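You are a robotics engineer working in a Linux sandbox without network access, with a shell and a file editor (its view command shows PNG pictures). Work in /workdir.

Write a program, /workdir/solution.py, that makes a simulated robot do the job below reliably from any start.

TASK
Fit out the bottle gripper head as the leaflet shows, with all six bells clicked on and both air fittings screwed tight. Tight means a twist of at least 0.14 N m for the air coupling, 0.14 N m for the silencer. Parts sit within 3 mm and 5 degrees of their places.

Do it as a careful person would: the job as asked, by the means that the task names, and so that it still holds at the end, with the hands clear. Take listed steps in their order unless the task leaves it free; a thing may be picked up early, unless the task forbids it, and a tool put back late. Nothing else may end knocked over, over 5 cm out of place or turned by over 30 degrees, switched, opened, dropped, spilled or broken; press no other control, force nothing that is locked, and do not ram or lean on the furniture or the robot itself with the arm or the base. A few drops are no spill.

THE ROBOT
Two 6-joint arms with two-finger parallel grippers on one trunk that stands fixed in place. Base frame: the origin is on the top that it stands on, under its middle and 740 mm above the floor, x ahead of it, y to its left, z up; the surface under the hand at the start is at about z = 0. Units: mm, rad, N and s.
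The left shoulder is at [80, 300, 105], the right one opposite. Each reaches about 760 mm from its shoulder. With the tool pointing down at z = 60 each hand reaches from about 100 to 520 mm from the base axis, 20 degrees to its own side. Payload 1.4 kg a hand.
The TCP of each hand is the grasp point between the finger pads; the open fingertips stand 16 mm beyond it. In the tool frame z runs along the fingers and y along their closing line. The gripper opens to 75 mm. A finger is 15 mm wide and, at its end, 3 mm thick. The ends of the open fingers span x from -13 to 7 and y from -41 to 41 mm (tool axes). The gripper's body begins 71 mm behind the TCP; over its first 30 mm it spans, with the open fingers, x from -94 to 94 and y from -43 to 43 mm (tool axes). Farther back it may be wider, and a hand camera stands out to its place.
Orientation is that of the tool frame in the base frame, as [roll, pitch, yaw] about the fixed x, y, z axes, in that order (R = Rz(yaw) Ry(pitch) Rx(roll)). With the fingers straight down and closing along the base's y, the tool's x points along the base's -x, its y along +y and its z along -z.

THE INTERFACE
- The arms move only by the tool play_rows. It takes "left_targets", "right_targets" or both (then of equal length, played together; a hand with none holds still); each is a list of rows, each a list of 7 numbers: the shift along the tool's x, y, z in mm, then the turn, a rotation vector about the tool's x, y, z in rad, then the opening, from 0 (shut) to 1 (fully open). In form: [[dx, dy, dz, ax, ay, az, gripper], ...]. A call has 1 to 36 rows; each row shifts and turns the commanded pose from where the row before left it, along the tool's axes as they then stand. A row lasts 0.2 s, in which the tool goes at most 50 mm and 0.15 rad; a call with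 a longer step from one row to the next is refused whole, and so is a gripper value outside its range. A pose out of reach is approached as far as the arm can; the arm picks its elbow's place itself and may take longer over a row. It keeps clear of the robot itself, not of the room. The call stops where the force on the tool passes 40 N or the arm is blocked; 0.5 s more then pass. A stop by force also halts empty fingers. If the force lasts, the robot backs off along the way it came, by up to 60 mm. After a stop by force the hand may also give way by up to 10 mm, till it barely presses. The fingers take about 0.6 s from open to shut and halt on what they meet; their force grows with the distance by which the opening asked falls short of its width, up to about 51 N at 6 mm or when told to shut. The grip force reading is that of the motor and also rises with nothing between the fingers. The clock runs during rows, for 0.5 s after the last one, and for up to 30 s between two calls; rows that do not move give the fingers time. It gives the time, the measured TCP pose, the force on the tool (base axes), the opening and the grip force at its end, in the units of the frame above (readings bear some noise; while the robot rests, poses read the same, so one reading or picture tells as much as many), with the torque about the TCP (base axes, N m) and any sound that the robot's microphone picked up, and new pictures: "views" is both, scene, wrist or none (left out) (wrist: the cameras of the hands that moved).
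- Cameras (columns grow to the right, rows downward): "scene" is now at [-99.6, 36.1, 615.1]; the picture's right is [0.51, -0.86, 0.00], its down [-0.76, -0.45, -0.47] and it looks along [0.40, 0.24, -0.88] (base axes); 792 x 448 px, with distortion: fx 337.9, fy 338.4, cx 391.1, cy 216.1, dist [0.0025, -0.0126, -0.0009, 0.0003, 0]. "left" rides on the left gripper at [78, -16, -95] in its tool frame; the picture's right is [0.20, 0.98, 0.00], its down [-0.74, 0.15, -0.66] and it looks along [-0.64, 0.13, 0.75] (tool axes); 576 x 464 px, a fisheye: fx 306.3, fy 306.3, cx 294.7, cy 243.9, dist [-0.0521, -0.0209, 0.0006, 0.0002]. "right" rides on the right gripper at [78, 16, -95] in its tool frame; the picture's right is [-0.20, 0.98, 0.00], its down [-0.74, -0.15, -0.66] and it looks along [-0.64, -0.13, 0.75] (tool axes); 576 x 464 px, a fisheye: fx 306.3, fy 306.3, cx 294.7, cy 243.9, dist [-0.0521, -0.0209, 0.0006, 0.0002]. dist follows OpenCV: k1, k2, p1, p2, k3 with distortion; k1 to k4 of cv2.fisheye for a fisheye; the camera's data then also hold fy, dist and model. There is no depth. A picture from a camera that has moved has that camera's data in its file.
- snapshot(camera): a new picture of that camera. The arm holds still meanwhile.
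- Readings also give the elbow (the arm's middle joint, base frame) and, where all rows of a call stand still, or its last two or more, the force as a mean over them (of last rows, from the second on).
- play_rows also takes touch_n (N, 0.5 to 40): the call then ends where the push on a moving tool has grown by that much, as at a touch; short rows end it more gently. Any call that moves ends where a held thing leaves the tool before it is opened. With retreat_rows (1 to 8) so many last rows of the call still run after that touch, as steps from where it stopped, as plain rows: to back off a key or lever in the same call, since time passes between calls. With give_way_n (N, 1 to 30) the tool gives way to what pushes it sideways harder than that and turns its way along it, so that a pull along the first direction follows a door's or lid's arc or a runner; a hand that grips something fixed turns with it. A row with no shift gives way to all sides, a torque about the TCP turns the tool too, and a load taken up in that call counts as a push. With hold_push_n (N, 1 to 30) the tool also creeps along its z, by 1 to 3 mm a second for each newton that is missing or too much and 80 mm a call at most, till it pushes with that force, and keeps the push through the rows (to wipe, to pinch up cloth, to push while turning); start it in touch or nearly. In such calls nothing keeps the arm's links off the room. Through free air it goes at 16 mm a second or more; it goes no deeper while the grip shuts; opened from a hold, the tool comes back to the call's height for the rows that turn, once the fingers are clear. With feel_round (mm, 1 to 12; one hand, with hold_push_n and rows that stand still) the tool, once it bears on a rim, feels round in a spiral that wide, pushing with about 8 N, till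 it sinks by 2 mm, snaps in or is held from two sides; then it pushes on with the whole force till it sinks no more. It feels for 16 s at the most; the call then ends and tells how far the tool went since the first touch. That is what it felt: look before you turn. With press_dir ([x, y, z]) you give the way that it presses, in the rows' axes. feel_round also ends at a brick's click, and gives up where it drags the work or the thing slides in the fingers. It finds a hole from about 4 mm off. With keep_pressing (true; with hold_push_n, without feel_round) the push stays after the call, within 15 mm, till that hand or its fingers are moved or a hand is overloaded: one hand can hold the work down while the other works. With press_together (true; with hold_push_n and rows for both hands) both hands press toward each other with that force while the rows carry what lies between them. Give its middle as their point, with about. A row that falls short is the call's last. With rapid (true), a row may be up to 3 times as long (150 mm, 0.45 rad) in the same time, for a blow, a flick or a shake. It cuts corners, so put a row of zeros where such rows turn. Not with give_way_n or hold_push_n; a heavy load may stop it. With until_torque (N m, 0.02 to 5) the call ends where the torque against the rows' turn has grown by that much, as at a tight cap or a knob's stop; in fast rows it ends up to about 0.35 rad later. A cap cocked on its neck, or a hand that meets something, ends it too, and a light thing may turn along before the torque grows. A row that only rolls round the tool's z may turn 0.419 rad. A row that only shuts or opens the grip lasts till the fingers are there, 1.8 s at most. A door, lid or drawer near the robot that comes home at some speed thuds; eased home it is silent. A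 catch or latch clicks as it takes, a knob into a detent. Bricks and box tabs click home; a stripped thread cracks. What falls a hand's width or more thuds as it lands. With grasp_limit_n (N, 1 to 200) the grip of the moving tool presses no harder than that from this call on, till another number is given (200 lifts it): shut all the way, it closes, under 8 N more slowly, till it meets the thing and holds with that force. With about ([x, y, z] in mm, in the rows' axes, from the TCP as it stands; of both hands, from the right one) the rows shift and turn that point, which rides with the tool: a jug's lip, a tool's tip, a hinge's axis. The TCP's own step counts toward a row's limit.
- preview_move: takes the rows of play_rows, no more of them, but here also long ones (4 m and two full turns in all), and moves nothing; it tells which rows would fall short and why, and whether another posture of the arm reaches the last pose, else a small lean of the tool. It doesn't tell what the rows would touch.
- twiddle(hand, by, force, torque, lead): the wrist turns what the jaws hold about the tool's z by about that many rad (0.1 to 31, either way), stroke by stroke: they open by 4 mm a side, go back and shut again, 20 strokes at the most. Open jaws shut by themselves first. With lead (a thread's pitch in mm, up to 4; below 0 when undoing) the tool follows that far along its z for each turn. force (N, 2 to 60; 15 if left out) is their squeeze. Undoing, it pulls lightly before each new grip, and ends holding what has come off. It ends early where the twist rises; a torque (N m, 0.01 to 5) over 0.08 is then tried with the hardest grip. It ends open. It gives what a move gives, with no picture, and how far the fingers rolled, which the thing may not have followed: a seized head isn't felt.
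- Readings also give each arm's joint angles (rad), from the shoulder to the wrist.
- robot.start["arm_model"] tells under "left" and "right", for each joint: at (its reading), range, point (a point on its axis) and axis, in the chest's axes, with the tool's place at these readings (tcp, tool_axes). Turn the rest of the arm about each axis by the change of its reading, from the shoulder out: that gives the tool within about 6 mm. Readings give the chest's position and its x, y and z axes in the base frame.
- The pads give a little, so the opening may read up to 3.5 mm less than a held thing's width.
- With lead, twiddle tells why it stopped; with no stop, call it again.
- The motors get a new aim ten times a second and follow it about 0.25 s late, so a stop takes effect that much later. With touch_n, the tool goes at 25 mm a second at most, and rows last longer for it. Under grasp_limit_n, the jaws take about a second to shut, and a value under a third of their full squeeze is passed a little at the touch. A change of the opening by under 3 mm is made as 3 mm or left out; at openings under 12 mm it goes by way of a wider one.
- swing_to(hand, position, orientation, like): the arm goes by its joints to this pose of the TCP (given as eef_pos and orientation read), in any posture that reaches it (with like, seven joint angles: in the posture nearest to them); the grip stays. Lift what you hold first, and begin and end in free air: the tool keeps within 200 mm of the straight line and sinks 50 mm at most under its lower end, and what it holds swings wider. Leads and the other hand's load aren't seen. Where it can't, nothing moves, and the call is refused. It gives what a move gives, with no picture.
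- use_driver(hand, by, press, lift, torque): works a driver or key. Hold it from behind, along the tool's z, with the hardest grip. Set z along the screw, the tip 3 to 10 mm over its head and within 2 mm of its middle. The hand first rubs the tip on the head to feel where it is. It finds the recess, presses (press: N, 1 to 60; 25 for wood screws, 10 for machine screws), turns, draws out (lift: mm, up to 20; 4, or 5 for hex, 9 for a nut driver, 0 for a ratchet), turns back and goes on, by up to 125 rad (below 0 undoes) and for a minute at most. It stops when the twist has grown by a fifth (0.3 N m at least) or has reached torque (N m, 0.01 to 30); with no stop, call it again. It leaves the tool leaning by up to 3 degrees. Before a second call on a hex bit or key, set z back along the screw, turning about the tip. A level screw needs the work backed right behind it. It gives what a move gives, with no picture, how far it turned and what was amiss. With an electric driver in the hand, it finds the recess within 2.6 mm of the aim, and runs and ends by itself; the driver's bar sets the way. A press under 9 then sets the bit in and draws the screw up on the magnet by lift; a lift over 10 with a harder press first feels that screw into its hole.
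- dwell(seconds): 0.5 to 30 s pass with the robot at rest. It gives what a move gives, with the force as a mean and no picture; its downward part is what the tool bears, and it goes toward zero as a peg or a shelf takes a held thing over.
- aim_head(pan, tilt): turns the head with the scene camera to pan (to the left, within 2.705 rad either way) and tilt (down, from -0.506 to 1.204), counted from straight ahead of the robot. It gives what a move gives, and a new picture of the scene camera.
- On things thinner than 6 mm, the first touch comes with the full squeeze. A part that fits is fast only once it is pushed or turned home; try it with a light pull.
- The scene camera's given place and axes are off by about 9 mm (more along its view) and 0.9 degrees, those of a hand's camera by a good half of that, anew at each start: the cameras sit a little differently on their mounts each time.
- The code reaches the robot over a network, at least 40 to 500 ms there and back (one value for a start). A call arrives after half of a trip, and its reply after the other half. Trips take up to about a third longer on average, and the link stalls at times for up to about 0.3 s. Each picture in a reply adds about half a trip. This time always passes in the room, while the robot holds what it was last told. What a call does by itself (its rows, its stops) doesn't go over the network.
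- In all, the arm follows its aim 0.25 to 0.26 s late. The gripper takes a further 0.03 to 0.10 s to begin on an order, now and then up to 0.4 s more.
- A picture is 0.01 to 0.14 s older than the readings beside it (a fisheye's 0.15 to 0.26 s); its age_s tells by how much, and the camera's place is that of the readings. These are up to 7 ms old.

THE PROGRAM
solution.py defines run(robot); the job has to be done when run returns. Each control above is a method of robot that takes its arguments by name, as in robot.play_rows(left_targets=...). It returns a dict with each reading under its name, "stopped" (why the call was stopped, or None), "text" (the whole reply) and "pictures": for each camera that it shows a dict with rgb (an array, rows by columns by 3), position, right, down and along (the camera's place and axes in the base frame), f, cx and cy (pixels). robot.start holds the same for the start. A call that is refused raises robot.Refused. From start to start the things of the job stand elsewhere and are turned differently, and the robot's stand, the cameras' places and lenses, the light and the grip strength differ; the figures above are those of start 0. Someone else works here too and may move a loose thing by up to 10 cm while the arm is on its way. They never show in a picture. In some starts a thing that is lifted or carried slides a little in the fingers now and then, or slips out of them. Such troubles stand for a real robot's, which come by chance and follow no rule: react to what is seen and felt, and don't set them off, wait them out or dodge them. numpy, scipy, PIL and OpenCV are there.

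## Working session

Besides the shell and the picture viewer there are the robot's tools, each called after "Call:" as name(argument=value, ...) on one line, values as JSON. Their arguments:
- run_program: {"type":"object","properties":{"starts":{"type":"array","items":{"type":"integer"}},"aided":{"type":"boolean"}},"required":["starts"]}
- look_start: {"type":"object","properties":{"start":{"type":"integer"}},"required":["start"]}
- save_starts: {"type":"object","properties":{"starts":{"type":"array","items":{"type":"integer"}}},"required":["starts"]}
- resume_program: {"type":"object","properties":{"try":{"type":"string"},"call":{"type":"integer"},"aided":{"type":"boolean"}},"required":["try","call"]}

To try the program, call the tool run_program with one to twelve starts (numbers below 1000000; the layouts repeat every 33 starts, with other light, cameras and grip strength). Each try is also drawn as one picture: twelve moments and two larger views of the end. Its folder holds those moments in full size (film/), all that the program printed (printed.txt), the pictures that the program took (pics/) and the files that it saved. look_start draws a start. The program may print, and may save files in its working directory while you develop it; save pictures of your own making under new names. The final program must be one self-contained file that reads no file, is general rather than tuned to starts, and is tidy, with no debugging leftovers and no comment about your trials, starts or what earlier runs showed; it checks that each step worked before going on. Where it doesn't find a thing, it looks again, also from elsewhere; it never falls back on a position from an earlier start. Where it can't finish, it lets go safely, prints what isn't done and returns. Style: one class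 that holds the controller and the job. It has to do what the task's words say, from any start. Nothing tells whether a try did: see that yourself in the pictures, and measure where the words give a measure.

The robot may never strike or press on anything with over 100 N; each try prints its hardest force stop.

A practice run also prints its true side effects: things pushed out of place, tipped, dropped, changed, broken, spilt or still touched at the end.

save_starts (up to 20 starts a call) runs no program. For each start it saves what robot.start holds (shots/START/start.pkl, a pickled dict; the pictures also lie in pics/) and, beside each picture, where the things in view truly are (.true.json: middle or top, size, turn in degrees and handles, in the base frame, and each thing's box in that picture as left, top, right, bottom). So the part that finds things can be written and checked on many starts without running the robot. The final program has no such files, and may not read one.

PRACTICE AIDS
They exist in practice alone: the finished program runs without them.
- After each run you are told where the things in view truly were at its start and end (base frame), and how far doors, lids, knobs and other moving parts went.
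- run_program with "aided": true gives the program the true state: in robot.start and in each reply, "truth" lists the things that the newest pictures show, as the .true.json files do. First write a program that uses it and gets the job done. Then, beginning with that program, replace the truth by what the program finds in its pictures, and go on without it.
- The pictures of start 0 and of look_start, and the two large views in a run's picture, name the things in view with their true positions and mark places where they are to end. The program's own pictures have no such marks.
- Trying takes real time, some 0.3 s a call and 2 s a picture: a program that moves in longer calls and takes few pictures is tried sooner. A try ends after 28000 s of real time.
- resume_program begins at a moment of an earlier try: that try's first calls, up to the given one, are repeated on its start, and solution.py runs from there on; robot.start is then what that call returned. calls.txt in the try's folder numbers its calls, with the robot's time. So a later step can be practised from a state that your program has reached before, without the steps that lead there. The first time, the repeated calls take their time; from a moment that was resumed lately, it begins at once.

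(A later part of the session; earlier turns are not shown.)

```bash
cd /workdir && cat src/g_job.py
```

```text
    # ------------------------------------------------------------ handling

    def has_room(self, hand, T, opening, room, straight):
        return np.isfinite(self.rate(hand, T, opening, room, straight, 0.25))

    def pick(self, plan):
        """Looks at a thing from close by and takes it, if it is about where the plan has it."""
        hand, thing, how, T, opening = plan.hand, plan.thing, plan.how, plan.grip, plan.opening
        kind, planned = thing.kind, thing.pose
        self.rise(hand)
        self.opening[hand] = opening
        self.approach(hand, T, 14, 3 if T[2, 3] < 45 else 4)
        view = self.look(hand)
        if over_plate(self.plate, middle(thing)):
            self.see_plate(view)
        self.survey(view)
        room = self.room(hand, thing)
        fit = fit_part(view, kind, thing.pose, whereabouts(kind, thing.pose, 6), room, 0.15)
        say('  pick', fit and (round(float(fit.score), 2), fit.pose[:3, 3] - planned[:3, 3], int(np.degrees(tilt(fit.pose)))))  #dev
        if convincing(kind, fit, 0.55):
            thing.pose = right_way_up(view, kind, fit.pose)
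        elif thing.distance > 330 or blocked(room, carry(thing.pose, skin(kind)), view.pose[:3, 3]).mean() < 0.7:
            self.lose_track(thing)
            self.survey(view)
            return
        turn = np.cross(planned[:3, 2], thing.pose[:3, 2])
        if np.linalg.norm(thing.pose[:3, 3] - planned[:3, 3]) > 15 or planned[:3, 2] @ thing.pose[:3, 2] < 0.93:
            return
        T = pose(grip_point(how, thing.pose), turn) @ pose(-grip_point(how, planned)) @ T
        if not self.has_room(hand, T, opening, room, 10):
            return
        self.move(hand, [above(T, 14), above(T, 6)], 15)
        self.move(hand, [T])
        self.settle(hand, T, 2.0)
        width = self.grip(hand, how.shut)
        say('  grip', width, self.reply[hand + '_finger_force'], twist(inverse(T) @ self.tool(hand))[:3])  #dev
        if not self.holding(hand) or abs(width - how.squash * how.width) > 4:
            raise RuntimeError(f"the fingers missed a {kind}")
        in_hand = inverse(self.tool(hand)) @ thing.pose
        in_hand = in_hand @ hinge(2, np.arctan2(-in_hand[1, 0], in_hand[1, 1]))
        in_hand[1, 3] -= (inverse(self.tool(hand)) @ T)[1, 3]
        self.held = self.last_taken = Record(kind=kind, pose=in_hand, how=how)
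        self.forget(thing)
        T, away = self.tool(hand), out_from_under(self.plate, middle(thing), PART[kind].radius + 5)
        if away.any():
            self.move(hand, [above(T, 4), pose(away) @ above(T, 6)], 6)
        self.move(hand, [pose(away) @ above(T, 14)])

    def let_go(self, hand, opening, lift):
        """Opens the fingers and lifts them clear."""
        self.held = None
        self.grip(hand, opening)
        self.move(hand, [above(self.tool(hand), lift)])

    def put_down(self, hand, T):
        """Sets the held part on the table at about this tool pose."""
        kind, opening = self.held.kind, barely_open(self.held.how)
        self.approach(hand, T, 14, 3)
        view = self.look(hand)
        self.see_held(view)
        self.survey(view)
        T = above(T, -underside(kind, self.held.pose, T, opening))
        if not self.has_room(hand, T, opening, self.room(hand), 10):
            raise RuntimeError(f"there is no room to set a {kind} down")
        self.move(hand, [above(T, 14), above(T, 6)], 15)
        for _ in range(3):
            self.glide(hand, [above(T, -2)], 4, touch_n=5)
            rep(self, hand, T, 'down')  #dev
            if self.height(hand, T) < 3.5:
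                break
        if self.height(hand, T) > 7:
            raise RuntimeError(f"a {kind} does not come down to the table")
        self.things.append(Record(kind=kind, pose=at_rest(kind, self.tool(hand) @ self.held.pose), distance=300.0))
        self.let_go(hand, opening, 14)

    def set_aside(self, hand):
        """Sets the held part down on a free spot: standing if it can, or else lying."""
        kind, tilts = self.held.kind, tilt(leaning(0.0, LEANS) @ self.held.pose)
        lean = LEANS[np.argmin(tilts if tilts.min() < 0.3 else abs(tilts - np.pi / 2) + 0.3 * abs(LEANS))]
        spots = self.free_spots(self.held, [hand])
        T = set_downs(kind, self.held.how, self.held.pose, spots, YAWS[::2], leaning(0.0, lean)).reshape(-1, 4, 4)
        self.put_down(hand, T[np.argmin(self.rate(hand, T, wide_open(self.held.how), self.room(hand), 14))])

    # ------------------------------------------------------------ fitting

    def seating(self, hand, place, plate):
        """The tool's pose for the held part seated: upright and turned as now, or as nearly as there is room for."""
        facts, now = PART[self.held.kind], self.tool(hand) @ self.held.pose
        fix = twist(righted(now) @ inverse(now))[3:]
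        T = np.array([hinge(2, yaw) @ pose(turn=unit(fix) * max(tilt(now) - askew, 0)) @ now
                      for askew in np.linspace(0, facts.askew, 4) for yaw in (0, 0.13, -0.13, 0.26, -0.26)])
        T[:, :3, 3] = carry(plate, place + [0, 0, facts.seat])
        T = T @ inverse(self.held.pose)
        cost = self.rate(hand, T, facts.upright.width + 10, self.room(hand, socket=place), facts.depth + 13, 0.25)
        say('  seating', np.isfinite(cost).argmax(), np.isfinite(cost).sum()) if not np.isfinite(cost[0]) else 0  #dev
        return T[np.isfinite(cost).argmax()] if np.isfinite(cost).any() else None

    def line_up(self, hand, place):
        """Brings the held part over its place by eye; gives the tool's pose for the part seated."""
        facts = PART[self.held.kind]
        for _ in range(3):
            view = self.look(hand)
            plate = self.see_plate(view)
            say('  plate', plate is not None and carry(inverse(self.plate) @ plate, place + [0, 0, 50]) - place - [0, 0, 50])  #dev
            self.see_held(view)
            T = self.seating(hand, place, self.plate if plate is None else plate)
            if T is None:
                self.barred[hand].append(self.angles(hand))
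                raise RuntimeError(f"a {self.held.kind} lies amiss in the fingers")
            miss = twist(inverse(self.tool(hand)) @ above(T, facts.depth + 13))
            if np.linalg.norm(miss[:3]) < 8 and np.linalg.norm(miss[3:]) < 0.1:
                break
            self.move(hand, [above(T, facts.depth + 13)])
        for height in 8, 4, 2.5, 1.5:
            self.move(hand, [above(T, facts.depth + height)])
            if height < 8 and np.linalg.norm((self.tool(hand) - T)[:2, 3]) < 1.2:
                break
        rep(self, hand, above(T, facts.depth + 3), 'over')  #dev
        return T

    def height(self, hand, T):
        return self.tool(hand)[2, 3] - T[2, 3]

    def lower(self, hand, T):
        """Lowers the held part gently into its place; False if it catches on the way."""
        facts = PART[self.held.kind]
        for _ in range(5):
            before = self.height(hand, T)
            self.glide(hand, [above(T, max(facts.rest - 2, min(before, facts.depth) - 22))], 5, touch_n=6)
            rep(self, hand, T, 'lower')  #dev
            if not self.holding(hand) or not facts.rest + 2.5 < self.height(hand, T) < before - 1:
                break
        return self.holding(hand) and self.height(hand, T) < 8

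    def insert(self, hand, place, T):
        """Puts the held part in its place, feeling for the way if it catches; gives the tool's seated pose."""
        kind, facts = self.held.kind, PART[self.held.kind]
        self.approach(hand, T, facts.depth + 13, 2)
        for attempt in range(3):
            T = self.line_up(hand, place)
            if self.lower(hand, T):
                return T
            if (attempt or kind != "pin") and self.holding(hand):
                self.play(hand, rest=4, feel_round=4, hold_push_n=8, press_dir=(-T[2, :3]).tolist())
                say(self.reply['text'][-300:]); rep(self, hand, T, 'felt')  #dev
                if self.height(hand, T) < 8:
                    return above(self.tool(hand), -self.height(hand, T))
            if not self.holding(hand):
                break
            self.move(hand, [above(self.tool(hand), facts.depth + 13 - self.height(hand, T))])
        raise RuntimeError(f"a {kind} does not go in")

    def press(self, hand):
        """Pushes down, harder and harder, till something snaps, and takes the push off again."""
        start, pushed = self.tool(hand), 0.0
        while not self.snapped and pushed < 30 and self.reply[hand + "_wrist_force"][2] < 31:
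            step = 3.0 if pushed else 8.0
            if self.play(hand, [above(self.reading(hand), -step)]):
                return
            pushed += step
            rep(self, hand, start, 'press')  #dev
        self.play(hand, [above(self.reading(hand), pushed + self.height(hand, start))])
        rep(self, hand, start, 'eased')  #dev

    def press_funnel(self, place):
        """Presses the bell on a socket home, with both fingertips in its funnel."""
        ways = [(cost + 20 * (hand != self.working), hand, T)
                for hand in SIDE for cost, T in zip(*self.fits(hand, "bell", place))]
        cost, hand, T = min(ways, key=lambda way: way[0])
        if not np.isfinite(cost):
            raise RuntimeError("there is no room to press a bell home")
        self.take_over(hand)
        self.opening[hand], over = 36, above(T, 30)
        self.approach(hand, over, 5, 2)
        self.settle(hand, over, 1.2)
        self.glide(hand, [above(over, -30)], 5, touch_n=6)
        rep(self, hand, over, 'funnel')  #dev
        self.press(hand)
        self.move(hand, [above(over, 5)])

    def click(self, hand, place, T):
        """Clicks the held bell on; if the fingers slide on it, presses it home by its funnel."""
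        self.held = None
        self.press(hand)
        self.let_go(hand, PART["bell"].upright.width + 10, PART["bell"].depth + 6 - self.height(hand, T))
        for _ in range(2):
            if not self.snapped:
                self.press_funnel(place)
        if not self.snapped:
            raise RuntimeError("a bell does not click on")

    def tighten(self, hand, poses, idle):
        """Turns on through some poses, one at a time, till the twist shows that the fitting is tight."""
        twists = []
        for T in poses:
            if self.glide(hand, [T]):
                break
            twists.append(self.reply[hand + "_torque"][2] - idle)
            if sum(t > TIGHT for t in twists) >= 2:
                say('  twists', np.array(twists))  #dev
                return True
        say('  twists, all', np.array(twists))  #dev
        return sum(t > 0.7 * TIGHT for t in twists) >= 5

    def screw(self, hand, place, T):
        """Screws the held fitting down in the longest strokes there is room for; tightens it once it turns stiffly."""
        axis, opening = (T @ self.held.pose)[:3, 3], self.held.how.width + 10
        self.held = None

        def turned(angles, height):
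            return hinge(2, angles, axis + [0, 0, height]) @ pose(-axis) @ T

        angles = np.arange(-16, 17) * 0.132
        poses = turned(angles, 0)
        q = self.aim(hand, poses)
        free = leeway(q) > LEEWAY
        free[free] = clearance(self.room(hand, socket=place), self.balls(hand, poses[free], q[free], opening)) > 4
        last = max([-1, *np.flatnonzero(~free[:15])]) + 1
        stroke = angles[last:min([last + 16, *np.flatnonzero(~free[17:]) + 17])][::-1]
        say('  stroke', stroke[0], stroke[-1])  #dev
        start, total, idle, stiff = 0.0, 0.0, [], False
        self.play(hand, [above(self.reading(hand), -3)])
        while total < 45:
            self.grip(hand, 0, 32 if stiff else 22)
            if stiff:
                steps = np.linspace(start, stroke[-1], 2 * len(stroke) - 1)[2:14]
                if self.tighten(hand, turned(steps, 0), np.clip(np.median(idle or [0.06]), 0, 0.15)):
                    break
                stiff = False
            else:
                height = max(3.5 - 0.3 * total, -0.5)
                stiff = self.glide(hand, turned(stroke[stroke < start], height), until_torque=0.15)
                rep(self, hand, turned(stroke[-1], 0), 'stroke %.1f' % total)  #dev
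                idle += [self.reply[hand + "_torque"][2]] * (not stiff)
                stiff = stiff or idle[-1] > 0.2
            end = twist(self.tool(hand) @ inverse(T))[5]
            total += max(start - end, 0.3)
            start, height = stroke[0], max(5 - 0.3 * total, 1)
            self.grip(hand, opening)
            self.move(hand, turned(np.r_[stroke[(stroke > end) & (stroke < start)][::-1], start], height))
            self.settle(hand, turned(start, height), 1.5)
        self.let_go(hand, opening, 40)
        if total >= 45:
            raise RuntimeError("a fitting does not get tight")

    def release(self, hand):
        """Lets go of a part in its socket; a finger in a sleeve opens wide only once it is well over the pin."""
        facts = PART[self.held.kind]
        self.let_go(hand, facts.upright.width + 8, 15)
        self.let_go(hand, facts.upright.width + 22, facts.depth - 8)

    def perch(self, view, kind, place):
        """The pose in which a picture shows a part at its place, counted from its seat; None if it is not there."""
        plate = self.see_plate(view)
        base, level = (self.plate if plate is None else plate) @ pose(place), PART[kind].seat
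        if kind == "pin":
            blue = colour_masks(view)["pin"]
            stem = pixels(view, carry(base, [(0, 0, level + z) for z in range(24, 35)]))
            rim = pixels(view, carry(base, circle(22, RIM_TOP, 36)))
            say('  sits', lookup(blue, stem).mean(), lookup(blue, rim).mean())  #dev
            return np.eye(4) if lookup(blue, stem).mean() > 0.6 and lookup(blue, rim).mean() < 0.13 else None
        fits = [fit_part(view, kind, above(base, level + proud), spread([1.2, 1.2, 4], degrees),
                         screens=[(PORT.get(kind, SOCKET), np.array([0, 0, -level - proud]))])
                for proud, degrees in (((1, 4), (11, 6)) if kind == "sleeve" else ((1, 1.5),))]
        fit = max(filter(None, fits), key=lambda fit: fit.score + 0.04 * (fit is fits[0]), default=None)
        say('  sits', fit and (round(float(fit.score), 2), twist(inverse(above(base, level)) @ fit.pose) * [1, 1, 1, 57, 57, 57]))  #dev
        return inverse(above(base, level)) @ fit.pose if fit and fit.score > 0.5 else None

    def tamp(self, place, perch):
        """Pushes a cocked sleeve home by the top of its rim, with the shut fingertips; False if out of reach."""
        rim = np.r_[-17.3 * unit(perch[:2, 2]), PART["sleeve"].height]
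        seat = self.seat("sleeve", place)
        start, end = carry(seat @ perch, rim), carry(seat, rim - [0, 0, 3])
        tips = (leaning(YAWS, LEANS[2:, None]) @ pose((0, 0, PAD - 15))).reshape(-1, 4, 4)
        costs = {hand: self.rate(hand, pose(end) @ tips, 0, self.room(hand, socket=place), 26, 0.4) for hand in SIDE}
        hand = min(SIDE, key=lambda hand: costs[hand].min() + 20 * (hand != self.working))
        if not np.isfinite(costs[hand].min()):
            return False
        self.take_over(hand)
        self.opening[hand] = 0
        first, last = pose([start, end]) @ tips[costs[hand].argmin()]
        self.approach(hand, first, 14, 2)
        self.settle(hand, above(first, 4), 1.2)
        self.glide(hand, [first, last], 3, touch_n=12)
        rep(self, hand, last, 'tamp')  #dev
        self.move(hand, [above(self.tool(hand), 12)])
        self.opening[hand] = 27
        self.move(hand, self.ascents(hand, self.tool(hand)[None], 0)[0, 4:5])
        return True

    def sits(self, view, kind, place):
        """Whether a picture shows a part in its place, after pushing it home if it is a cocked sleeve."""
        T = self.perch(view, kind, place)
        for _ in range(3):
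            if kind == "sleeve" and T is not None and misfit(T) > 0.55 and self.tamp(place, T):
                T = self.perch(self.look(self.working), kind, place)
        return T is not None and misfit(T) < (0.55 if kind == "bell" and not self.snapped else 0.9)

    def inspect_place(self, place):
        return self.inspect(carry(self.plate, place + [0, 0, 100])) or self.look(self.working)

    def things_at(self, kind, place):
        """The parts of a kind that are taken for loose, but lie in or on a place."""
        xy = carry(self.plate, place)[:2]
        return [thing for thing in self.things if thing.kind == kind and np.linalg.norm(middle(thing)[:2] - xy) < 30]

    def tick_off(self, kind, place):
        """Counts a part as mounted."""
        if kind in PORTS:
            self.fitted.append(kind)
        else:
            self.stages[[socket is place for socket in SOCKETS].index(True)] += 1
        self.forget(*self.things_at(kind, place))
        self.patience = PATIENCE

    def mount(self, hand, place, T):
        """Puts the held part in its place, makes it fast and checks it."""
        kind, self.snapped = self.held.kind, False
        T = self.insert(hand, place, T)
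        if kind in PORTS:
            self.screw(hand, place, T)
        elif kind == "bell":
            self.click(hand, place, T)
        else:
            self.release(hand)
        if not (self.sits(self.look(self.working), kind, place) or self.sits(self.inspect_place(place), kind, place)):
            if kind not in PORTS:
                raise RuntimeError(f"a {kind} does not sit in its place")
            print(f"Not done for sure: the {kind} is tight, but is not seen to sit right.")
        self.tick_off(kind, place)

    # ------------------------------------------------------------ the leaflet's steps

    def dropped_in(self, kind, places):
        """Looks whether parts have fallen into some open places, and sees them home; a fitting is only noted,
        to be taken up again. Tells whether a place has been filled."""
        count = len(self.open_places(kind))
        for place in places:
            view = self.inspect_place(place)
            if kind == "bell" or kind in PORTS:
                T = self.perch(view, kind, place)
                if T is None or tilt(right_way_up(view, kind, self.seat(kind, place) @ T)) > 0.1:
                    continue
                self.forget(*self.things_at(kind, place))
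                if kind in PORTS:
                    self.things.append(Record(kind=kind, pose=self.seat(kind, place) @ T, distance=300.0))
                    continue
                self.snapped = False
                self.press_funnel(place)
                view = self.look(self.working)
            if self.sits(view, kind, place):
                self.tick_off(kind, place)
        return len(self.open_places(kind)) < count

    def next_plan(self, kind):
        """The next carry, with its hand at work; it is planned anew after a hand has been calibrated."""
        while True:
            plan = self.plan(kind)
            hands = [plan.hand] if plan else [hand for hand in SIDE if hand not in self.calibrated]
            fresh = any(hand not in self.calibrated for hand in hands)
            for hand in hands:
                self.take_over(hand)
            if not fresh:
                return plan

    def advance(self, kind):
        """Does one carry toward mounting a part of this kind, or looks for one."""
        self.search()
        if self.dropped_in(kind, [place for place in self.open_places(kind) if self.things_at(kind, place)]):
            return
        checkpoint(self)  #dev
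        plan = self.next_plan(kind)
        if plan is None:
            say(kind, 'no plan, missing', self.missing(kind)); things(self)  #dev
            self.forget(*[thing for thing in self.things if thing.kind == kind])
            self.dropped_in(kind, self.open_places(kind))
            self.park()
            self.unseen[:] = 1
            self.barred = {hand: [] for hand in SIDE}
            self.patience -= 5
            return
        say(kind, plan.hand, 'cost %.1f' % plan.cost, plan.thing.pose[:3, 3].round(), int(np.degrees(tilt(plan.thing.pose))), '->', plan.goal[:3, 3].round() if plan.place is None else plan.place, 'lean', int(np.degrees(np.arccos(-plan.grip[2, 2]))), 'w', plan.how.width, 't', self.reply['time'])  #dev
        axis = plan.thing.pose[:3, 2]
        try:
            self.pick(plan)
        finally:
            if not self.held and axis @ plan.thing.pose[:3, 2] > 0:
                self.failures.append(Record(kind=kind, pose=plan.thing.pose))
                if self.tries(plan.thing) > 1:
                    self.lose_track(plan.thing)
        if self.held and plan.place is None:
            self.put_down(plan.hand, plan.goal)
        elif self.held:
            self.mount(plan.hand, plan.place, plan.goal)

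    def recover(self):
        """After a mishap: lifts the hand clear, and sets down what it has or looks for what it has lost."""
        hand = self.working
        self.play(hand, rest=2)
        if self.held and not self.holding(hand):
            self.held = None
            self.unseen[:] = 0.5
        if not self.held:
            self.grip(hand, self.reply[hand + "_width"] + 12)
        near = self.tool(hand)[:3, 3] * [1, 1, 0]
        clear = above(self.tool(hand), 25)
        if clear[2, 3] < CRUISING and leeway(self.aim(hand, clear)) > 0:
            self.glide(hand, [clear])
        self.rise(hand)
        if not self.held and self.last_taken and self.grip(hand, self.last_taken.how.shut) > self.opening[hand] + 1.2:
            self.held = self.last_taken
        if self.held:
            self.set_aside(hand)
        else:
            self.grip(hand, 45)
            self.suspect(near, 150, 2.0)
            self.inspect(near)
        self.search()
        if self.last_taken and self.missing(self.last_taken.kind) > 0:
            self.dropped_in(self.last_taken.kind, self.open_places(self.last_taken.kind))

    def attempt(self, step, *arguments):
        """Does a step, after recovering from the last one if that went amiss."""
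        try:
            if self.troubled and self.working and self.leaflet is not None:
                self.recover()
            self.troubled = False
            step(*arguments)
        except Exception as mishap:
            isinstance(mishap, RuntimeError) or say('!! ', _tb.format_exc())  #dev
            print("Trying again:", mishap)
            self.troubled = True

    def persist(self, step):
        """Tries a step till it goes well, a few times at most."""
        for _ in range(4):
            self.attempt(step)
            if not self.troubled:
                return True
        return False

    def fit_all(self, kind):
        """Mounts all parts of a kind; False if that fails time and again."""
        self.patience = PATIENCE
        while self.open_places(kind) and self.patience > 0:
            self.patience -= 1
            self.attempt(self.advance, kind)
        return not self.open_places(kind)

    def work(self):
        """Does the leaflet's steps in their order, parks the arms and tells how far it got."""
        undone = list(PART)
        if self.persist(self.find_workplace):
            things(self)  #dev
            while undone and self.fit_all(undone[0]):
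                undone.pop(0)
            self.persist(self.park)
        print("Not done: " + ", ".join(undone) if undone else "The head is fitted out.")
```

```bash
cd /workdir && cat src/c_vision.py
```

```text
# ---------------------------------------------------------------- pictures


def develop(picture):
    """A picture with its lens, white-balanced and split into the channels that edges are sought in."""
    rgb = picture["rgb"].astype(np.float32)
    view = Record(focal=np.array([picture["f"], picture.get("fy", picture["f"])]), fields={},
                  centre=np.array([picture["cx"], picture["cy"]]), dist=np.array(picture["dist"], float),
                  fisheye=picture["model"] == "fisheye", pose=pose(picture["position"]))
    u, _, vt = np.linalg.svd(np.column_stack([picture["right"], picture["down"], picture["along"]]))
    view.pose[:3, :3] = u @ vt
    rows, columns = np.indices(rgb.shape[:2])
    view.lit = np.zeros(rgb.shape[:2], bool)
    view.lit[3:-3, 3:-3] = True
    if view.fisheye:
        view.lit &= np.hypot(columns - view.centre[0], rows - view.centre[1]) < 0.98 * view.focal[0]
    sample = rgb[view.lit][::7]
    sample = sample[(sample.min(1) > 50) & (sample.max(1) < 245)]
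    view.rgb = rgb / np.median(sample / sample.mean(1, keepdims=True), 0) * (150 / np.median(sample))
    r, g, b = cv2.split(cv2.GaussianBlur(view.rgb, (0, 0), 0.6))
    grey = (r + g + b) / 3
    view.channels = [grey, b - (r + g) / 2, r - (g + b) / 2, (r + g) / 2 - b, g - (r + b) / 2, -grey]
    view.free = view.lit.copy()
    return view


def project(view, P):
    """Pixels of points in the camera's frame."""
    k = view.dist
    if view.fisheye:
        r = np.hypot(P[..., 0], P[..., 1]) + 1e-9
        t = np.minimum(np.arctan2(r, P[..., 2]), 1.35)
        scale = t * (1 + t ** 2 * (k[0] + t ** 2 * (k[1] + t ** 2 * (k[2] + t ** 2 * k[3])))) / r
        return P[..., :2] * scale[..., None] * view.focal + view.centre
    z = np.maximum(P[..., 2], 1e-3)
    x, y = np.clip(P[..., 0] / z, -1.7, 1.7), np.clip(P[..., 1] / z, -1.2, 1.2)
    r2 = x * x + y * y
    d = 1 + r2 * (k[0] + r2 * (k[1] + r2 * k[4]))
    return np.stack([x * d + 2 * k[2] * x * y + k[3] * (r2 + 2 * x * x),
                     y * d + k[2] * (r2 + 2 * y * y) + 2 * k[3] * x * y], -1) * view.focal + view.centre


def pixels(view, points):
    """Pixels of points in the base frame."""
    return project(view, carry(inverse(view.pose), points))


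def ground(view, uv, z):
    """The points at height z that pixels show; NaN for those above the horizon."""
    K = np.array([[view.focal[0], 0, view.centre[0]], [0, view.focal[1], view.centre[1]], [0, 0, 1]])
    undistort = cv2.fisheye.undistortPoints if view.fisheye else cv2.undistortPoints
    flat = undistort(np.array(uv, float).reshape(-1, 1, 2), K, view.dist).reshape(-1, 2)
    rays = np.column_stack([flat, np.ones(len(flat))]) @ view.pose[:3, :3].T
    eye = view.pose[:3, 3]
    return eye + rays * ((z - eye[2]) / np.where(rays[:, 2] < -0.05, rays[:, 2], np.nan))[:, None]


def lookup(mask, uv):
    """A mask's values at pixels; False outside the picture."""
    i = np.rint(np.nan_to_num(uv, nan=-1)).astype(int)
    inside = (i >= 0).all(-1) & (i < mask.shape[::-1]).all(-1)
    return inside & mask[i[..., 1] * inside, i[..., 0] * inside]


def cover(mask, uv, border=0):
    """Clears the convex hull of some pixels in a mask."""
    hull = cv2.convexHull(np.rint(uv).astype(np.int32))
    cv2.fillConvexPoly(mask.view(np.uint8), hull, 0)
    if border:
        cv2.polylines(mask.view(np.uint8), [hull], True, 0, 2 * border)


def colour_masks(view):
    hue, saturation, value = cv2.split(cv2.cvtColor(cv2.GaussianBlur(view.rgb, (0, 0), 0.7) / 255, cv2.COLOR_RGB2HSV))
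    vivid = view.free & (value * saturation > 0.07)
    return {"pin": vivid & (hue > 205) & (hue < 240) & (saturation > 0.5),
            "sleeve": vivid & ((hue < 17) | (hue > 350)) & (saturation > 0.55),
            "bell": vivid & (hue > 35) & (hue < 60) & (saturation > 0.6),
            "coupling": vivid & (hue > 110) & (hue < 170) & (saturation > 0.4),
            "silencer": vivid & (hue > 18) & (hue < 35) & (saturation > 0.4)}


def blobs(mask, least):
    """Centre and area of a mask's patches."""
    count, _, stats, centres = cv2.connectedComponentsWithStats(mask.astype(np.uint8))
    return [(centres[i], stats[i, 4]) for i in range(1, count) if stats[i, 4] >= least]


# ---------------------------------------------------------------- fitting outlines


def crossed(points, eye, tubes, beyond=False):
    """Which tubes (x, y, r, bore, z0, z1) lie on each point's line of sight, in front or also beyond."""
    (px, py, pz), (dx, dy, dz) = points.T[..., None], (eye - points).T[..., None]
    dz = np.where(abs(dz) < 1e-6, 1e-6, dz)
    ta, tb = (tubes[:, 4] + 0.15 - pz) / dz, (tubes[:, 5] - 0.15 - pz) / dz
    t0, t1 = np.maximum(np.minimum(ta, tb), -3 if beyond else 0), np.minimum(np.maximum(ta, tb), 1)
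    ox, oy = px - tubes[:, 0], py - tubes[:, 1]
    nearest = np.clip(-(ox * dx + oy * dy) / (dx * dx + dy * dy + 1e-9), t0, np.maximum(t0, t1))
    least, first, last = (np.hypot(ox + t * dx, oy + t * dy) for t in (nearest, t0, t1))
    return (t1 > t0) & (least < tubes[:, 2] - 0.15) & (beyond | (np.maximum(first, last) > tubes[:, 3] + 0.15))


def line_edges(a, b, outward, colour, step):
    """Edge points along a line, as rows of: point, tangent, outward direction, colour."""
    a, b = np.array(a, float), np.array(b, float)
    count = int(np.linalg.norm(b - a) / step) + 1
    t = (np.arange(count)[:, None] + 0.5) / count
    return np.column_stack([a + t * (b - a), np.tile([*unit(b - a), *outward, colour], (count, 1))])


def outline(bodies, eye, step=3.0, lines=(), screens=()):
    """The edge points of upright (solid, place) pairs that show from eye; screens only hide things."""
    rows = [line_edges(a, b, (0, 0, 1), BRIGHTNESS, 2 * step) for a, b in lines]
    for body, place in bodies:
        for colour, rings in ((body.colour, body.rings), (BRIGHTNESS, body.inner)):
            for r, z in rings:
                a = np.linspace(0, 2 * np.pi, max(10, int(2 * np.pi * r / step)), endpoint=False)
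                out = np.column_stack([np.cos(a), np.sin(a), 0 * a])
                ring = place + r * out + [0, 0, z]
                rows.append(np.column_stack([ring, np.cross([0, 0, 1], out), out, 0 * a + colour]))
        e = eye - place
        for r0, z0, r1, z1 in body.walls:
            cosine = (r0 + (r1 - r0) / (z1 - z0) * (e[2] - z0)) / (np.hypot(e[0], e[1]) + 1e-9)
            for sign in (1, -1) if abs(cosine) < 0.9 else ():
                a = np.arctan2(e[1], e[0]) + sign * np.arccos(cosine)
                out = np.array([np.cos(a), np.sin(a), 0])
                foot, top = place + r0 * out + [0, 0, z0], place + r1 * out + [0, 0, z1]
                rows.append(line_edges(foot, top, out, body.colour, step))
    tubes = np.array([(p[0], p[1], r, bore, z0 + p[2], z1 + p[2], body.colour)
                      for body, p in [*bodies, *screens] for r, bore, z0, z1 in body.tubes])
    edges = np.vstack(rows)
    edges = edges[~crossed(edges[:, :3], eye, tubes).any(1)]
    same = (tubes[:, 6] == edges[:, 9:]) & (edges[:, 9:] != BRIGHTNESS)
    return edges[~(crossed(edges[:, :3], eye, tubes, True) & same).any(1)]


def part_model(kind, squash=1.0, screens=()):
    """A part's edge points as a function of the eye's place; a soft one may be squashed along its y."""
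    scale = np.array([1, squash, 1])

    def model(eye):
        shape = PIN_FROM_ABOVE if kind == "pin" and unit(eye)[2] > 0.3 else SHAPE[kind]
        edges = outline([(body, np.zeros(3)) for body in shape], eye / scale, 2.0, screens=screens)
        return edges * [*scale, *scale, 1, 1, 1, 1]

    return model


def finger_model(width):
    """The outline of the fingertips, in the tool's frame."""
    rows = []
    for s in (1, -1):
        back, heel, tip, corner, knee, root = (FINGERTIP + [0, width / 2, 0]) * [1, s, 1]
        rows += [line_edges(a, b, outward, DARK, step) for a, b, outward, step in (
            (back, heel, (0, -s, 0.3), 1.6), (heel, tip, (0, -s, 0.3), 1.3), (tip, corner, (0, 0, 1), 0.45),
            (corner, knee, (0, s, 0), 1.4), (knee, root, (0, s, 0), 3.0))]
    return lambda eye: np.vstack(rows)


def imaged(view, model, T):
    """A model's edge points at pose T in the camera: pixels, normals, colours, pixels per twist."""
    edges = model(inverse(T)[:3, 3])
    P = carry(T, edges[:, :3])
    uv = project(view, P)
    shown = lookup(view.free, uv) & (P[:, 2] > 10)
    edges, P, uv = edges[shown], P[shown], uv[shown]
    D = np.stack([project(view, P + 0.01 * axis) - uv for axis in T[:3, :3].T], -1) / 0.01
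    tangent = np.einsum("nij,nj->ni", D, edges[:, 3:6])
    normal = unit(tangent[:, ::-1] * [1, -1])
    normal[np.einsum("ni,nij,nj->n", normal, D, edges[:, 6:9]) < 0] *= -1
    return uv, normal, edges[:, 9].astype(int), np.concatenate([D, np.cross(edges[:, None, :3], D)], -1)


def nearest_edges(view, uv, normal, colour, reach):
    """Distance along each normal to the likeliest edge within reach, and that edge's strength."""
    steps = np.arange(-reach - 1, reach + 1.01, 0.5)
    grid = (uv[:, None] + normal[:, None] * steps[:, None]).astype(np.float32)
    profile = np.zeros(grid.shape[:2], np.float32)
    for c in np.unique(colour):
        profile[colour == c] = cv2.remap(view.channels[c], grid[colour == c], None, cv2.INTER_CUBIC,
                                         borderMode=cv2.BORDER_REPLICATE)
    fall = profile[:, :-2] - profile[:, 2:]
    fall[colour == BRIGHTNESS] = abs(fall[colour == BRIGHTNESS])
    a, b, c, steps = fall[:, :-2], fall[:, 1:-1], fall[:, 2:], steps[2:-2]
    merit = ((b >= a) & (b > c) & (b > 2.5)) * np.sqrt(abs(b)) * np.exp(-0.7 * (steps / reach) ** 2)
    best = np.arange(len(uv)), merit.argmax(1)
    a, b, c = a[best], b[best], c[best]
    found = merit[best] > 0
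    return (steps[best[1]] + 0.25 * (a - c) / np.minimum(a - 2 * b + c, -1e-6)) * found, b * found


def refine(view, model, guess, covariance, T):
    """Pulls a model's pose T in the camera onto the edges nearby, held back by the guess's covariance."""
    stiffness = inverse(covariance)
    for reach in 4, 2.5, 1.5, 1.5:
        uv, normal, colour, J = imaged(view, model, T)
        if len(uv) < 12:
            return None
        gap, strength = nearest_edges(view, uv, normal, colour, reach)
        J = np.einsum("ni,nij->nj", normal, J)
        back, x = twist(inverse(T) @ guess), np.zeros(6)
        for share in (1, 0.6, 0.4, 0.3):
            weight = np.minimum(strength / 12, 1) / (1 + ((gap - J @ x) / max(0.5, reach * share)) ** 2) ** 2
            information = J.T @ (J * weight[:, None])
            x = np.linalg.solve(information + stiffness, J.T @ (weight * gap) + stiffness @ back)
        T = T @ untwist(x)
    hits = (strength > 4) & (abs(gap - J @ x) < 0.8)
    off = twist(inverse(guess) @ T)
    return Record(pose=T, information=information, pull=stiffness @ off, surprise=np.sqrt(off @ stiffness @ off),
                  score=hits.mean(), count=len(uv), uv=uv, hits=hits)


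def edge_field(view, colour, blur):
    """Blurred edge directions of a channel as complex numbers; doubled in angle for brightness."""
    if (colour, blur) not in view.fields:
        gx, gy = (cv2.Sobel(view.channels[colour], -1, *order) / -8 for order in ((1, 0), (0, 1)))
        size = np.hypot(gx, gy) + 1e-6
        field = ((gx + 1j * gy) / size) ** (2 if colour == BRIGHTNESS else 1) * size ** 2 / (size ** 2 + 25) * view.lit
        view.fields[colour, blur] = (cv2.GaussianBlur(field.real, (0, 0), blur)
                                     + 1j * cv2.GaussianBlur(field.imag, (0, 0), blur)) * np.hypot(1, blur / 1.5)
    return view.fields[colour, blur]


def agreement(view, uv, normal, colour, blur):
    """How well sets of edge points (sets, points, 2) lie on edges that run their way."""
    rows, columns = view.lit.shape
    index = np.clip(uv[..., 1] + 0.5, 0, rows - 1).astype(int) * columns
    index += np.clip(uv[..., 0] + 0.5, 0, columns - 1).astype(int)
    total = np.zeros(len(uv))
    for c in np.unique(colour):
        own = colour == c
        turn = (normal[own] @ [1, -1j]) ** (2 if c == BRIGHTNESS else 1)
        total += (edge_field(view, c, blur).ravel()[index[:, own]] @ turn.astype(np.complex64)).real
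    return total / len(colour)


def locate(view, model, guess, covariance):
    """Finds a model's pose in the camera anywhere within the guess's covariance."""
    uv, normal, colour, J = imaged(view, model, guess)
    if len(uv) < 12:
        return None
    random = np.random.default_rng(0)
    few = random.permutation(len(uv))[:260]
    uv, normal, colour = uv[few], normal[few], colour[few]
    root = np.linalg.cholesky(covariance)
    _, sizes, axes = np.linalg.svd((J[few] @ root).reshape(-1, 6) / np.sqrt(len(few)), full_matrices=False)
    basis = root @ axes.T
    shifts = (J[few] @ basis).reshape(-1, 6).T.astype(np.float32)
    count = int(np.clip(np.prod(1 + sizes / 1.2) * 30, 200, 16000))
    tries = random.normal(size=(count, 6)) * np.where(sizes > 1.5, 1.3, 0.3)
    for blur, keep in ((3.5, 40), (2.5, 30), (1.5, 20), (1.0, 12)):
        merit = np.concatenate([agreement(view, uv + (batch @ shifts).reshape(len(batch), -1, 2), normal, colour, blur)
                                for batch in np.array_split(tries, len(tries) // 2000 + 1)])
        merit -= 0.003 * (tries ** 2).sum(1)
        leaders = []
        for x in tries[np.argsort(-merit)[:600]]:
            if len(leaders) < keep and (not leaders or np.linalg.norm((leaders - x) * sizes, axis=1).min() > blur):
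                leaders.append(x)
        jitter = random.normal(size=(60, 1, 6)) * np.minimum(0.45 * blur / (sizes + 1e-6), 0.6)
        tries = np.vstack([leaders, (leaders + jitter).reshape(-1, 6)])
    leaders = leaders[:3 if sizes[0] > 4 else 1]
    fits = [refine(view, model, guess, covariance, guess @ untwist(basis @ x)) for x in leaders]
    return max(filter(None, fits), key=lambda fit: fit.score - 0.002 * fit.surprise ** 2, default=None)


def plate_model(stages=(0,) * 6, fitted=(), step=3.5):
    """The plate's edges when each socket holds so many of pin, sleeve and bell."""
    bodies, screens = [], []
    for place, stage in zip(SOCKETS, stages):
        parts = [(SHAPE[kind][0], place + [0, 0, PART[kind].seat]) for kind in LAYERS[:stage]]
        bodies += [(SOCKET, place)] + [(AIR_HOLE, place + [0, -11, 0])] * (stage == 0) + parts[2:]
        screens += parts[:2]
    for kind, place in PORTS.items():
        bodies += [(PORT[kind], place)] + [(STUD, place)] * (kind not in fitted)
        screens += [(body, place + [0, 0, PORT_TOP]) for body in SHAPE[kind] if kind in fitted]
    corners = [(a * PLATE_HALF[0], b * PLATE_HALF[1], PLATE_TOP) for a, b in ((1, 1), (1, -1), (-1, -1), (-1, 1))]
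    return lambda eye: outline(bodies, eye, step, list(zip(corners, corners[1:] + corners[:1])), screens)


def find_plate(view):
    """The plate in a scene picture: tries every turn about each green patch."""
    model, to_camera, trials = plate_model(), inverse(view.pose), []
    nudges = np.array([(u, v) for u in range(-4, 5, 2) for v in range(-4, 5, 2)])[:, None]
    for centre, _ in blobs(colour_masks(view)["coupling"], 25):
        port = ground(view, centre, PORT_TOP)[0] * [1, 1, 0]
        if not np.linalg.norm(port) < 800:
            continue
        for yaw in np.radians(np.arange(-90, 91, 2.0)):
            T = to_camera @ hinge(2, yaw, port) @ pose(-PORTS["coupling"])
            uv, normal, colour, _ = imaged(view, model, T)
            if len(uv) > 300:
                trials.append((agreement(view, uv + nudges, normal, colour, 1.5).max(), T))
    trials.sort(key=lambda trial: -trial[0])
    fits = [locate(view, model, T, spread([7, 7, 7], [0.7, 0.7, 1.5])) for _, T in trials[:3]]
    return best_of(fits)


def leaflet_corners():
    corners = [(0, y * LEAFLET_HALF, z * LEAFLET_LENGTH) for y, z in ((1, 1), (-1, 1), (-1, 0), (1, 0))]
    return carry(hinge(1, LEAFLET_LEAN), corners)


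def find_leaflet(view, plate):
    corners = leaflet_corners()
    edges = np.vstack([line_edges(corners[k], corners[k - 1], (0, 0, 1), BRIGHTNESS, 5) for k in range(4)])
    guess = inverse(view.pose) @ plate @ pose(LEAFLET_PLACE)
    return locate(view, lambda eye: edges, guess, spread([25, 45, 1.5], [0.3, 1, 5]))


# ---------------------------------------------------------------- loose parts


def circle(r, z, count=12):
    a = np.arange(count) * 2 * np.pi / count
    return np.column_stack([r * np.cos(a), r * np.sin(a), 0 * a + z])


def hoops(kind, inset=0.0):
    """For each tube of a part, the points round its two ends."""
    return [np.vstack([circle(r - inset, z0), circle(r - inset, z1)])
            for body in SHAPE[kind] for r, _, z0, z1 in body.tubes]


def skin(kind):
    """Points all over a part."""
    return np.vstack([circle(r, z, 24) for body in SHAPE[kind] for *radii, z0, z1 in body.tubes for r in radii if r
                      for z in np.linspace(z0, z1, int((z1 - z0) / 5) + 2)])


def cover_part(mask, view, kind, T, border=2):
    for points in hoops(kind):
        cover(mask, pixels(view, carry(T, points)), border)


def cover_gripper(view, tool, width):
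    """Takes the fingers and their housing out of a hand camera's picture."""
    for s in (1, -1):
        slices = [[(x, s * (width / 2 + y), z) for x, y in ((back, 0), (FINGER_FRONT, 0), (FINGER_FRONT, thickness))]
                  for z, back, thickness in FINGER]
        for lower, upper in zip(slices, slices[1:]):
            cover(view.free, pixels(view, carry(tool, lower + upper)), 2)
    housing = [(x, y, z) for x in (-94, 12) for y in (-48, 48) for z in (-58, -100)]
    cover(view.free, pixels(view, carry(tool, housing)), 2)


def cover_balls(view, balls):
    a = np.arange(12)[:, None] * np.pi / 6
    for centre, r in zip(carry(inverse(view.pose), balls[:, :3]), balls[:, 3]):
        if centre[2] > r:
            across = np.linalg.svd(centre[None])[2][1:]
            cover(view.free, project(view, centre + r * (np.cos(a) * across[0] + np.sin(a) * across[1])))


def tilt(T):
    return np.arccos(np.clip(T[..., 2, 2], -1, 1))


def misfit(T):
    """How much of the allowed 3 mm and 5 degrees a pose, counted from its seat, uses up."""
    return max(np.linalg.norm(T[:3, 3]) / 3, tilt(T) / np.radians(5))


def at_rest(kind, T):
    """The pose that a part settles in on the table: standing, lying, or a bell also on its head."""
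    on_head = kind == "bell" and tilt(T) > 2.4
    on_foot = tilt(T) < (1.0 if kind == "pin" else 0.7)
    lean, height = (0, 0) if on_foot else (np.pi, PART[kind].height) if on_head else PART[kind].lying
    return hinge(2, np.arctan2(T[1, 2], T[0, 2]), T[:3, 3] * [1, 1, 0]) @ hinge(1, lean, (0, 0, height))


def resting(kind, T):
    """Whether a part simply stands or lies on the table."""
    rest = at_rest(kind, T)
    return abs(T[2, 3] - rest[2, 3]) < 7 and abs(tilt(T) - tilt(rest)) < 0.08


def propped(kind, T, room):
    """Whether a part just touches something besides the table."""
    points = carry(T, skin(kind))
    return points[:, 2].min() > -5 and -8 < clearance(room, np.insert(points, 3, 0, 1)[None])[0] < 5


def convincing(kind, fit, least):
    """Whether a fit has this score; it takes more to believe that a part does not rest on the table."""
    return bool(fit) and fit.score > (least if resting(kind, fit.pose) else 0.68)


def whereabouts(kind, T, slack):
    """Covariance of a part's pose that is known to so many mm; one that rests on the table stays flat on it."""
    if resting(kind, T):
        return seen_from(inverse(T) @ pose(T[:3, 3]), spread([slack, slack, 1.5], [0.5, 0.5, 10]))
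    return seen_from(pose((0, 0, PART[kind].mark[0])), spread(slack, [1.5 * slack, 1.5 * slack, 1]))


def blocked(room, points, eye):
    """Which points the plate or a post hides from the eye."""
    tubes = np.insert(room.posts, 4, 0, 1)
    start, end = carry(inverse(room.plate), points), carry(inverse(room.plate), eye)
    corners = np.array([(-PLATE_HALF[0], -PLATE_HALF[1], 0), (*PLATE_HALF, PLATE_TOP)])[:, None]
    t = (corners - start) / (end - start + 1e-9)
    return crossed(points, eye, tubes).any(1) | (np.maximum(t.min(0).max(1), 0) < np.minimum(t.max(0).min(1), 1))


def fit_part(view, kind, T, covariance, room=None, share=0.4, **looks):
    """A part's fit with its pose in the base frame, or None where less than this share of its outline shows."""
    whole = part_model(kind, **looks)

    def model(eye):
        edges = whole(eye)
        return edges[~blocked(room, carry(T, edges[:, :3]), view.pose[:3, 3])] if room else edges

    fit = locate(view, model, inverse(view.pose) @ T, covariance)
    if fit is None or fit.count < share * len(whole(inverse(fit.pose)[:3, 3])):
        return None
    fit.pose = view.pose @ fit.pose
    return fit


def best_of(fits):
    return max(filter(None, fits), key=lambda fit: fit.score, default=None)


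def likely_fits(view, kind, centre, guesses, count, slack, room):
    """Fits of a part to a coloured patch, starting from those few of many poses that agree most with the picture."""
    model, to_camera, trials = part_model(kind), inverse(view.pose), []
    nudges = np.array([(u, v) for u in range(-6, 7, 2) for v in range(-6, 7, 2)])[:, None]
    for T in guesses:
        mark = carry(T, (0, 0, PART[kind].mark[0]))
        T = pose(ground(view, centre, mark[2])[0] - mark) @ T
        uv, normal, colour, _ = imaged(view, model, to_camera @ T)
        if len(uv) > 20:
            trials.append((agreement(view, uv + nudges, normal, colour, 2.5).max(), T))
    trials.sort(key=lambda trial: -trial[0])
    return [fit_part(view, kind, T, whereabouts(kind, T, slack), room) for _, T in trials[:count]]


def identify(view, kind, centre, slack, room):
    """The best fit of a part on the table to a coloured patch: standing, or else lying."""
    upright = best_of(likely_fits(view, kind, centre, [np.eye(4)], 1, slack, room))
    if upright and upright.score > 0.8 and kind in LAYERS:
        return upright
    lean, height = PART[kind].lying
    guesses = hinge(2, np.arange(16) * np.pi / 8) @ hinge(1, lean, (0, 0, height))
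    lying = best_of(likely_fits(view, kind, centre, guesses, 3, slack, room))
    if lying and kind in LAYERS:
        lying.score -= 0.12
    return best_of([upright, lying])


def tumbled(view, kind, centre, room):
    """The best fit of a part that rests on anything, at any tilt; a tube's outline is the same end over end."""
    turns = [hinge(2, yaw) @ hinge(1, lean) for lean in np.arange(4 if kind in ("sleeve", "bell") else 7) * np.pi / 6
             for yaw in np.linspace(0, 2 * np.pi, int(11.5 * np.sin(lean)) + 1, endpoint=False)]
    centred = pose((0, 0, -PART[kind].mark[0]))
    guesses = [above(turn @ centred, height) for turn in turns for height in (28, 52, 76, 100)]
    fits = filter(None, likely_fits(view, kind, centre, guesses, 12, 8, room))
    fits = [fit for fit in fits if resting(kind, fit.pose) or propped(kind, fit.pose, room)]
    return max(fits, key=lambda fit: fit.count * (fit.score - 0.5), default=None)


def end_over_end(kind, T):
    return T @ hinge(0, np.pi, (0, 0, PART[kind].height))


def right_way_up(view, kind, T):
    """A part's pose, turned end over end if it is a bell whose grooves show at the wrong end."""
    eye, (level, spacing), height = inverse(T) @ view.pose[:, 3], BELL_GROOVES, PART[kind].height
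    if kind != "bell" or np.hypot(eye[0], eye[1]) < 50:
        return T
    a, z = np.arctan2(eye[1], eye[0]) + np.linspace(-0.8, 0.8, 40), np.linspace(-5.5, 5.5, 45)
    window, ripples = (1 - (z / 5.5) ** 2) ** 2, []
    for band in level, height - level:
        side = np.stack(np.broadcast_arrays(26.6 * np.cos(a), 26.6 * np.sin(a), band + z[:, None]), -1)
        shade = cv2.remap(view.rgb, pixels(view, carry(T, side)).astype(np.float32), None, cv2.INTER_CUBIC)
        shade = cv2.blur(np.log(shade[..., :2].sum(-1).clip(1)), (7, 1))
        shade = shade - np.vander(z, 3) @ np.polyfit(z, shade, 2, w=np.sqrt(window))
        ripples.append(np.median(abs(window * np.exp(2j * np.pi * z / spacing) @ shade)) / window.sum())
    say('  grooves', np.array(ripples) * 1000)  #dev
    return end_over_end(kind, T) if ripples[1] > max(3 * ripples[0], 0.003) else T


def middle(thing):
    return carry(thing.pose, (0, 0, PART[thing.kind].height / 2))


def alike(one, other):
    """Whether two sightings are of the same thing."""
    return one.kind == other.kind and np.linalg.norm(middle(one) - middle(other)) < 28
```

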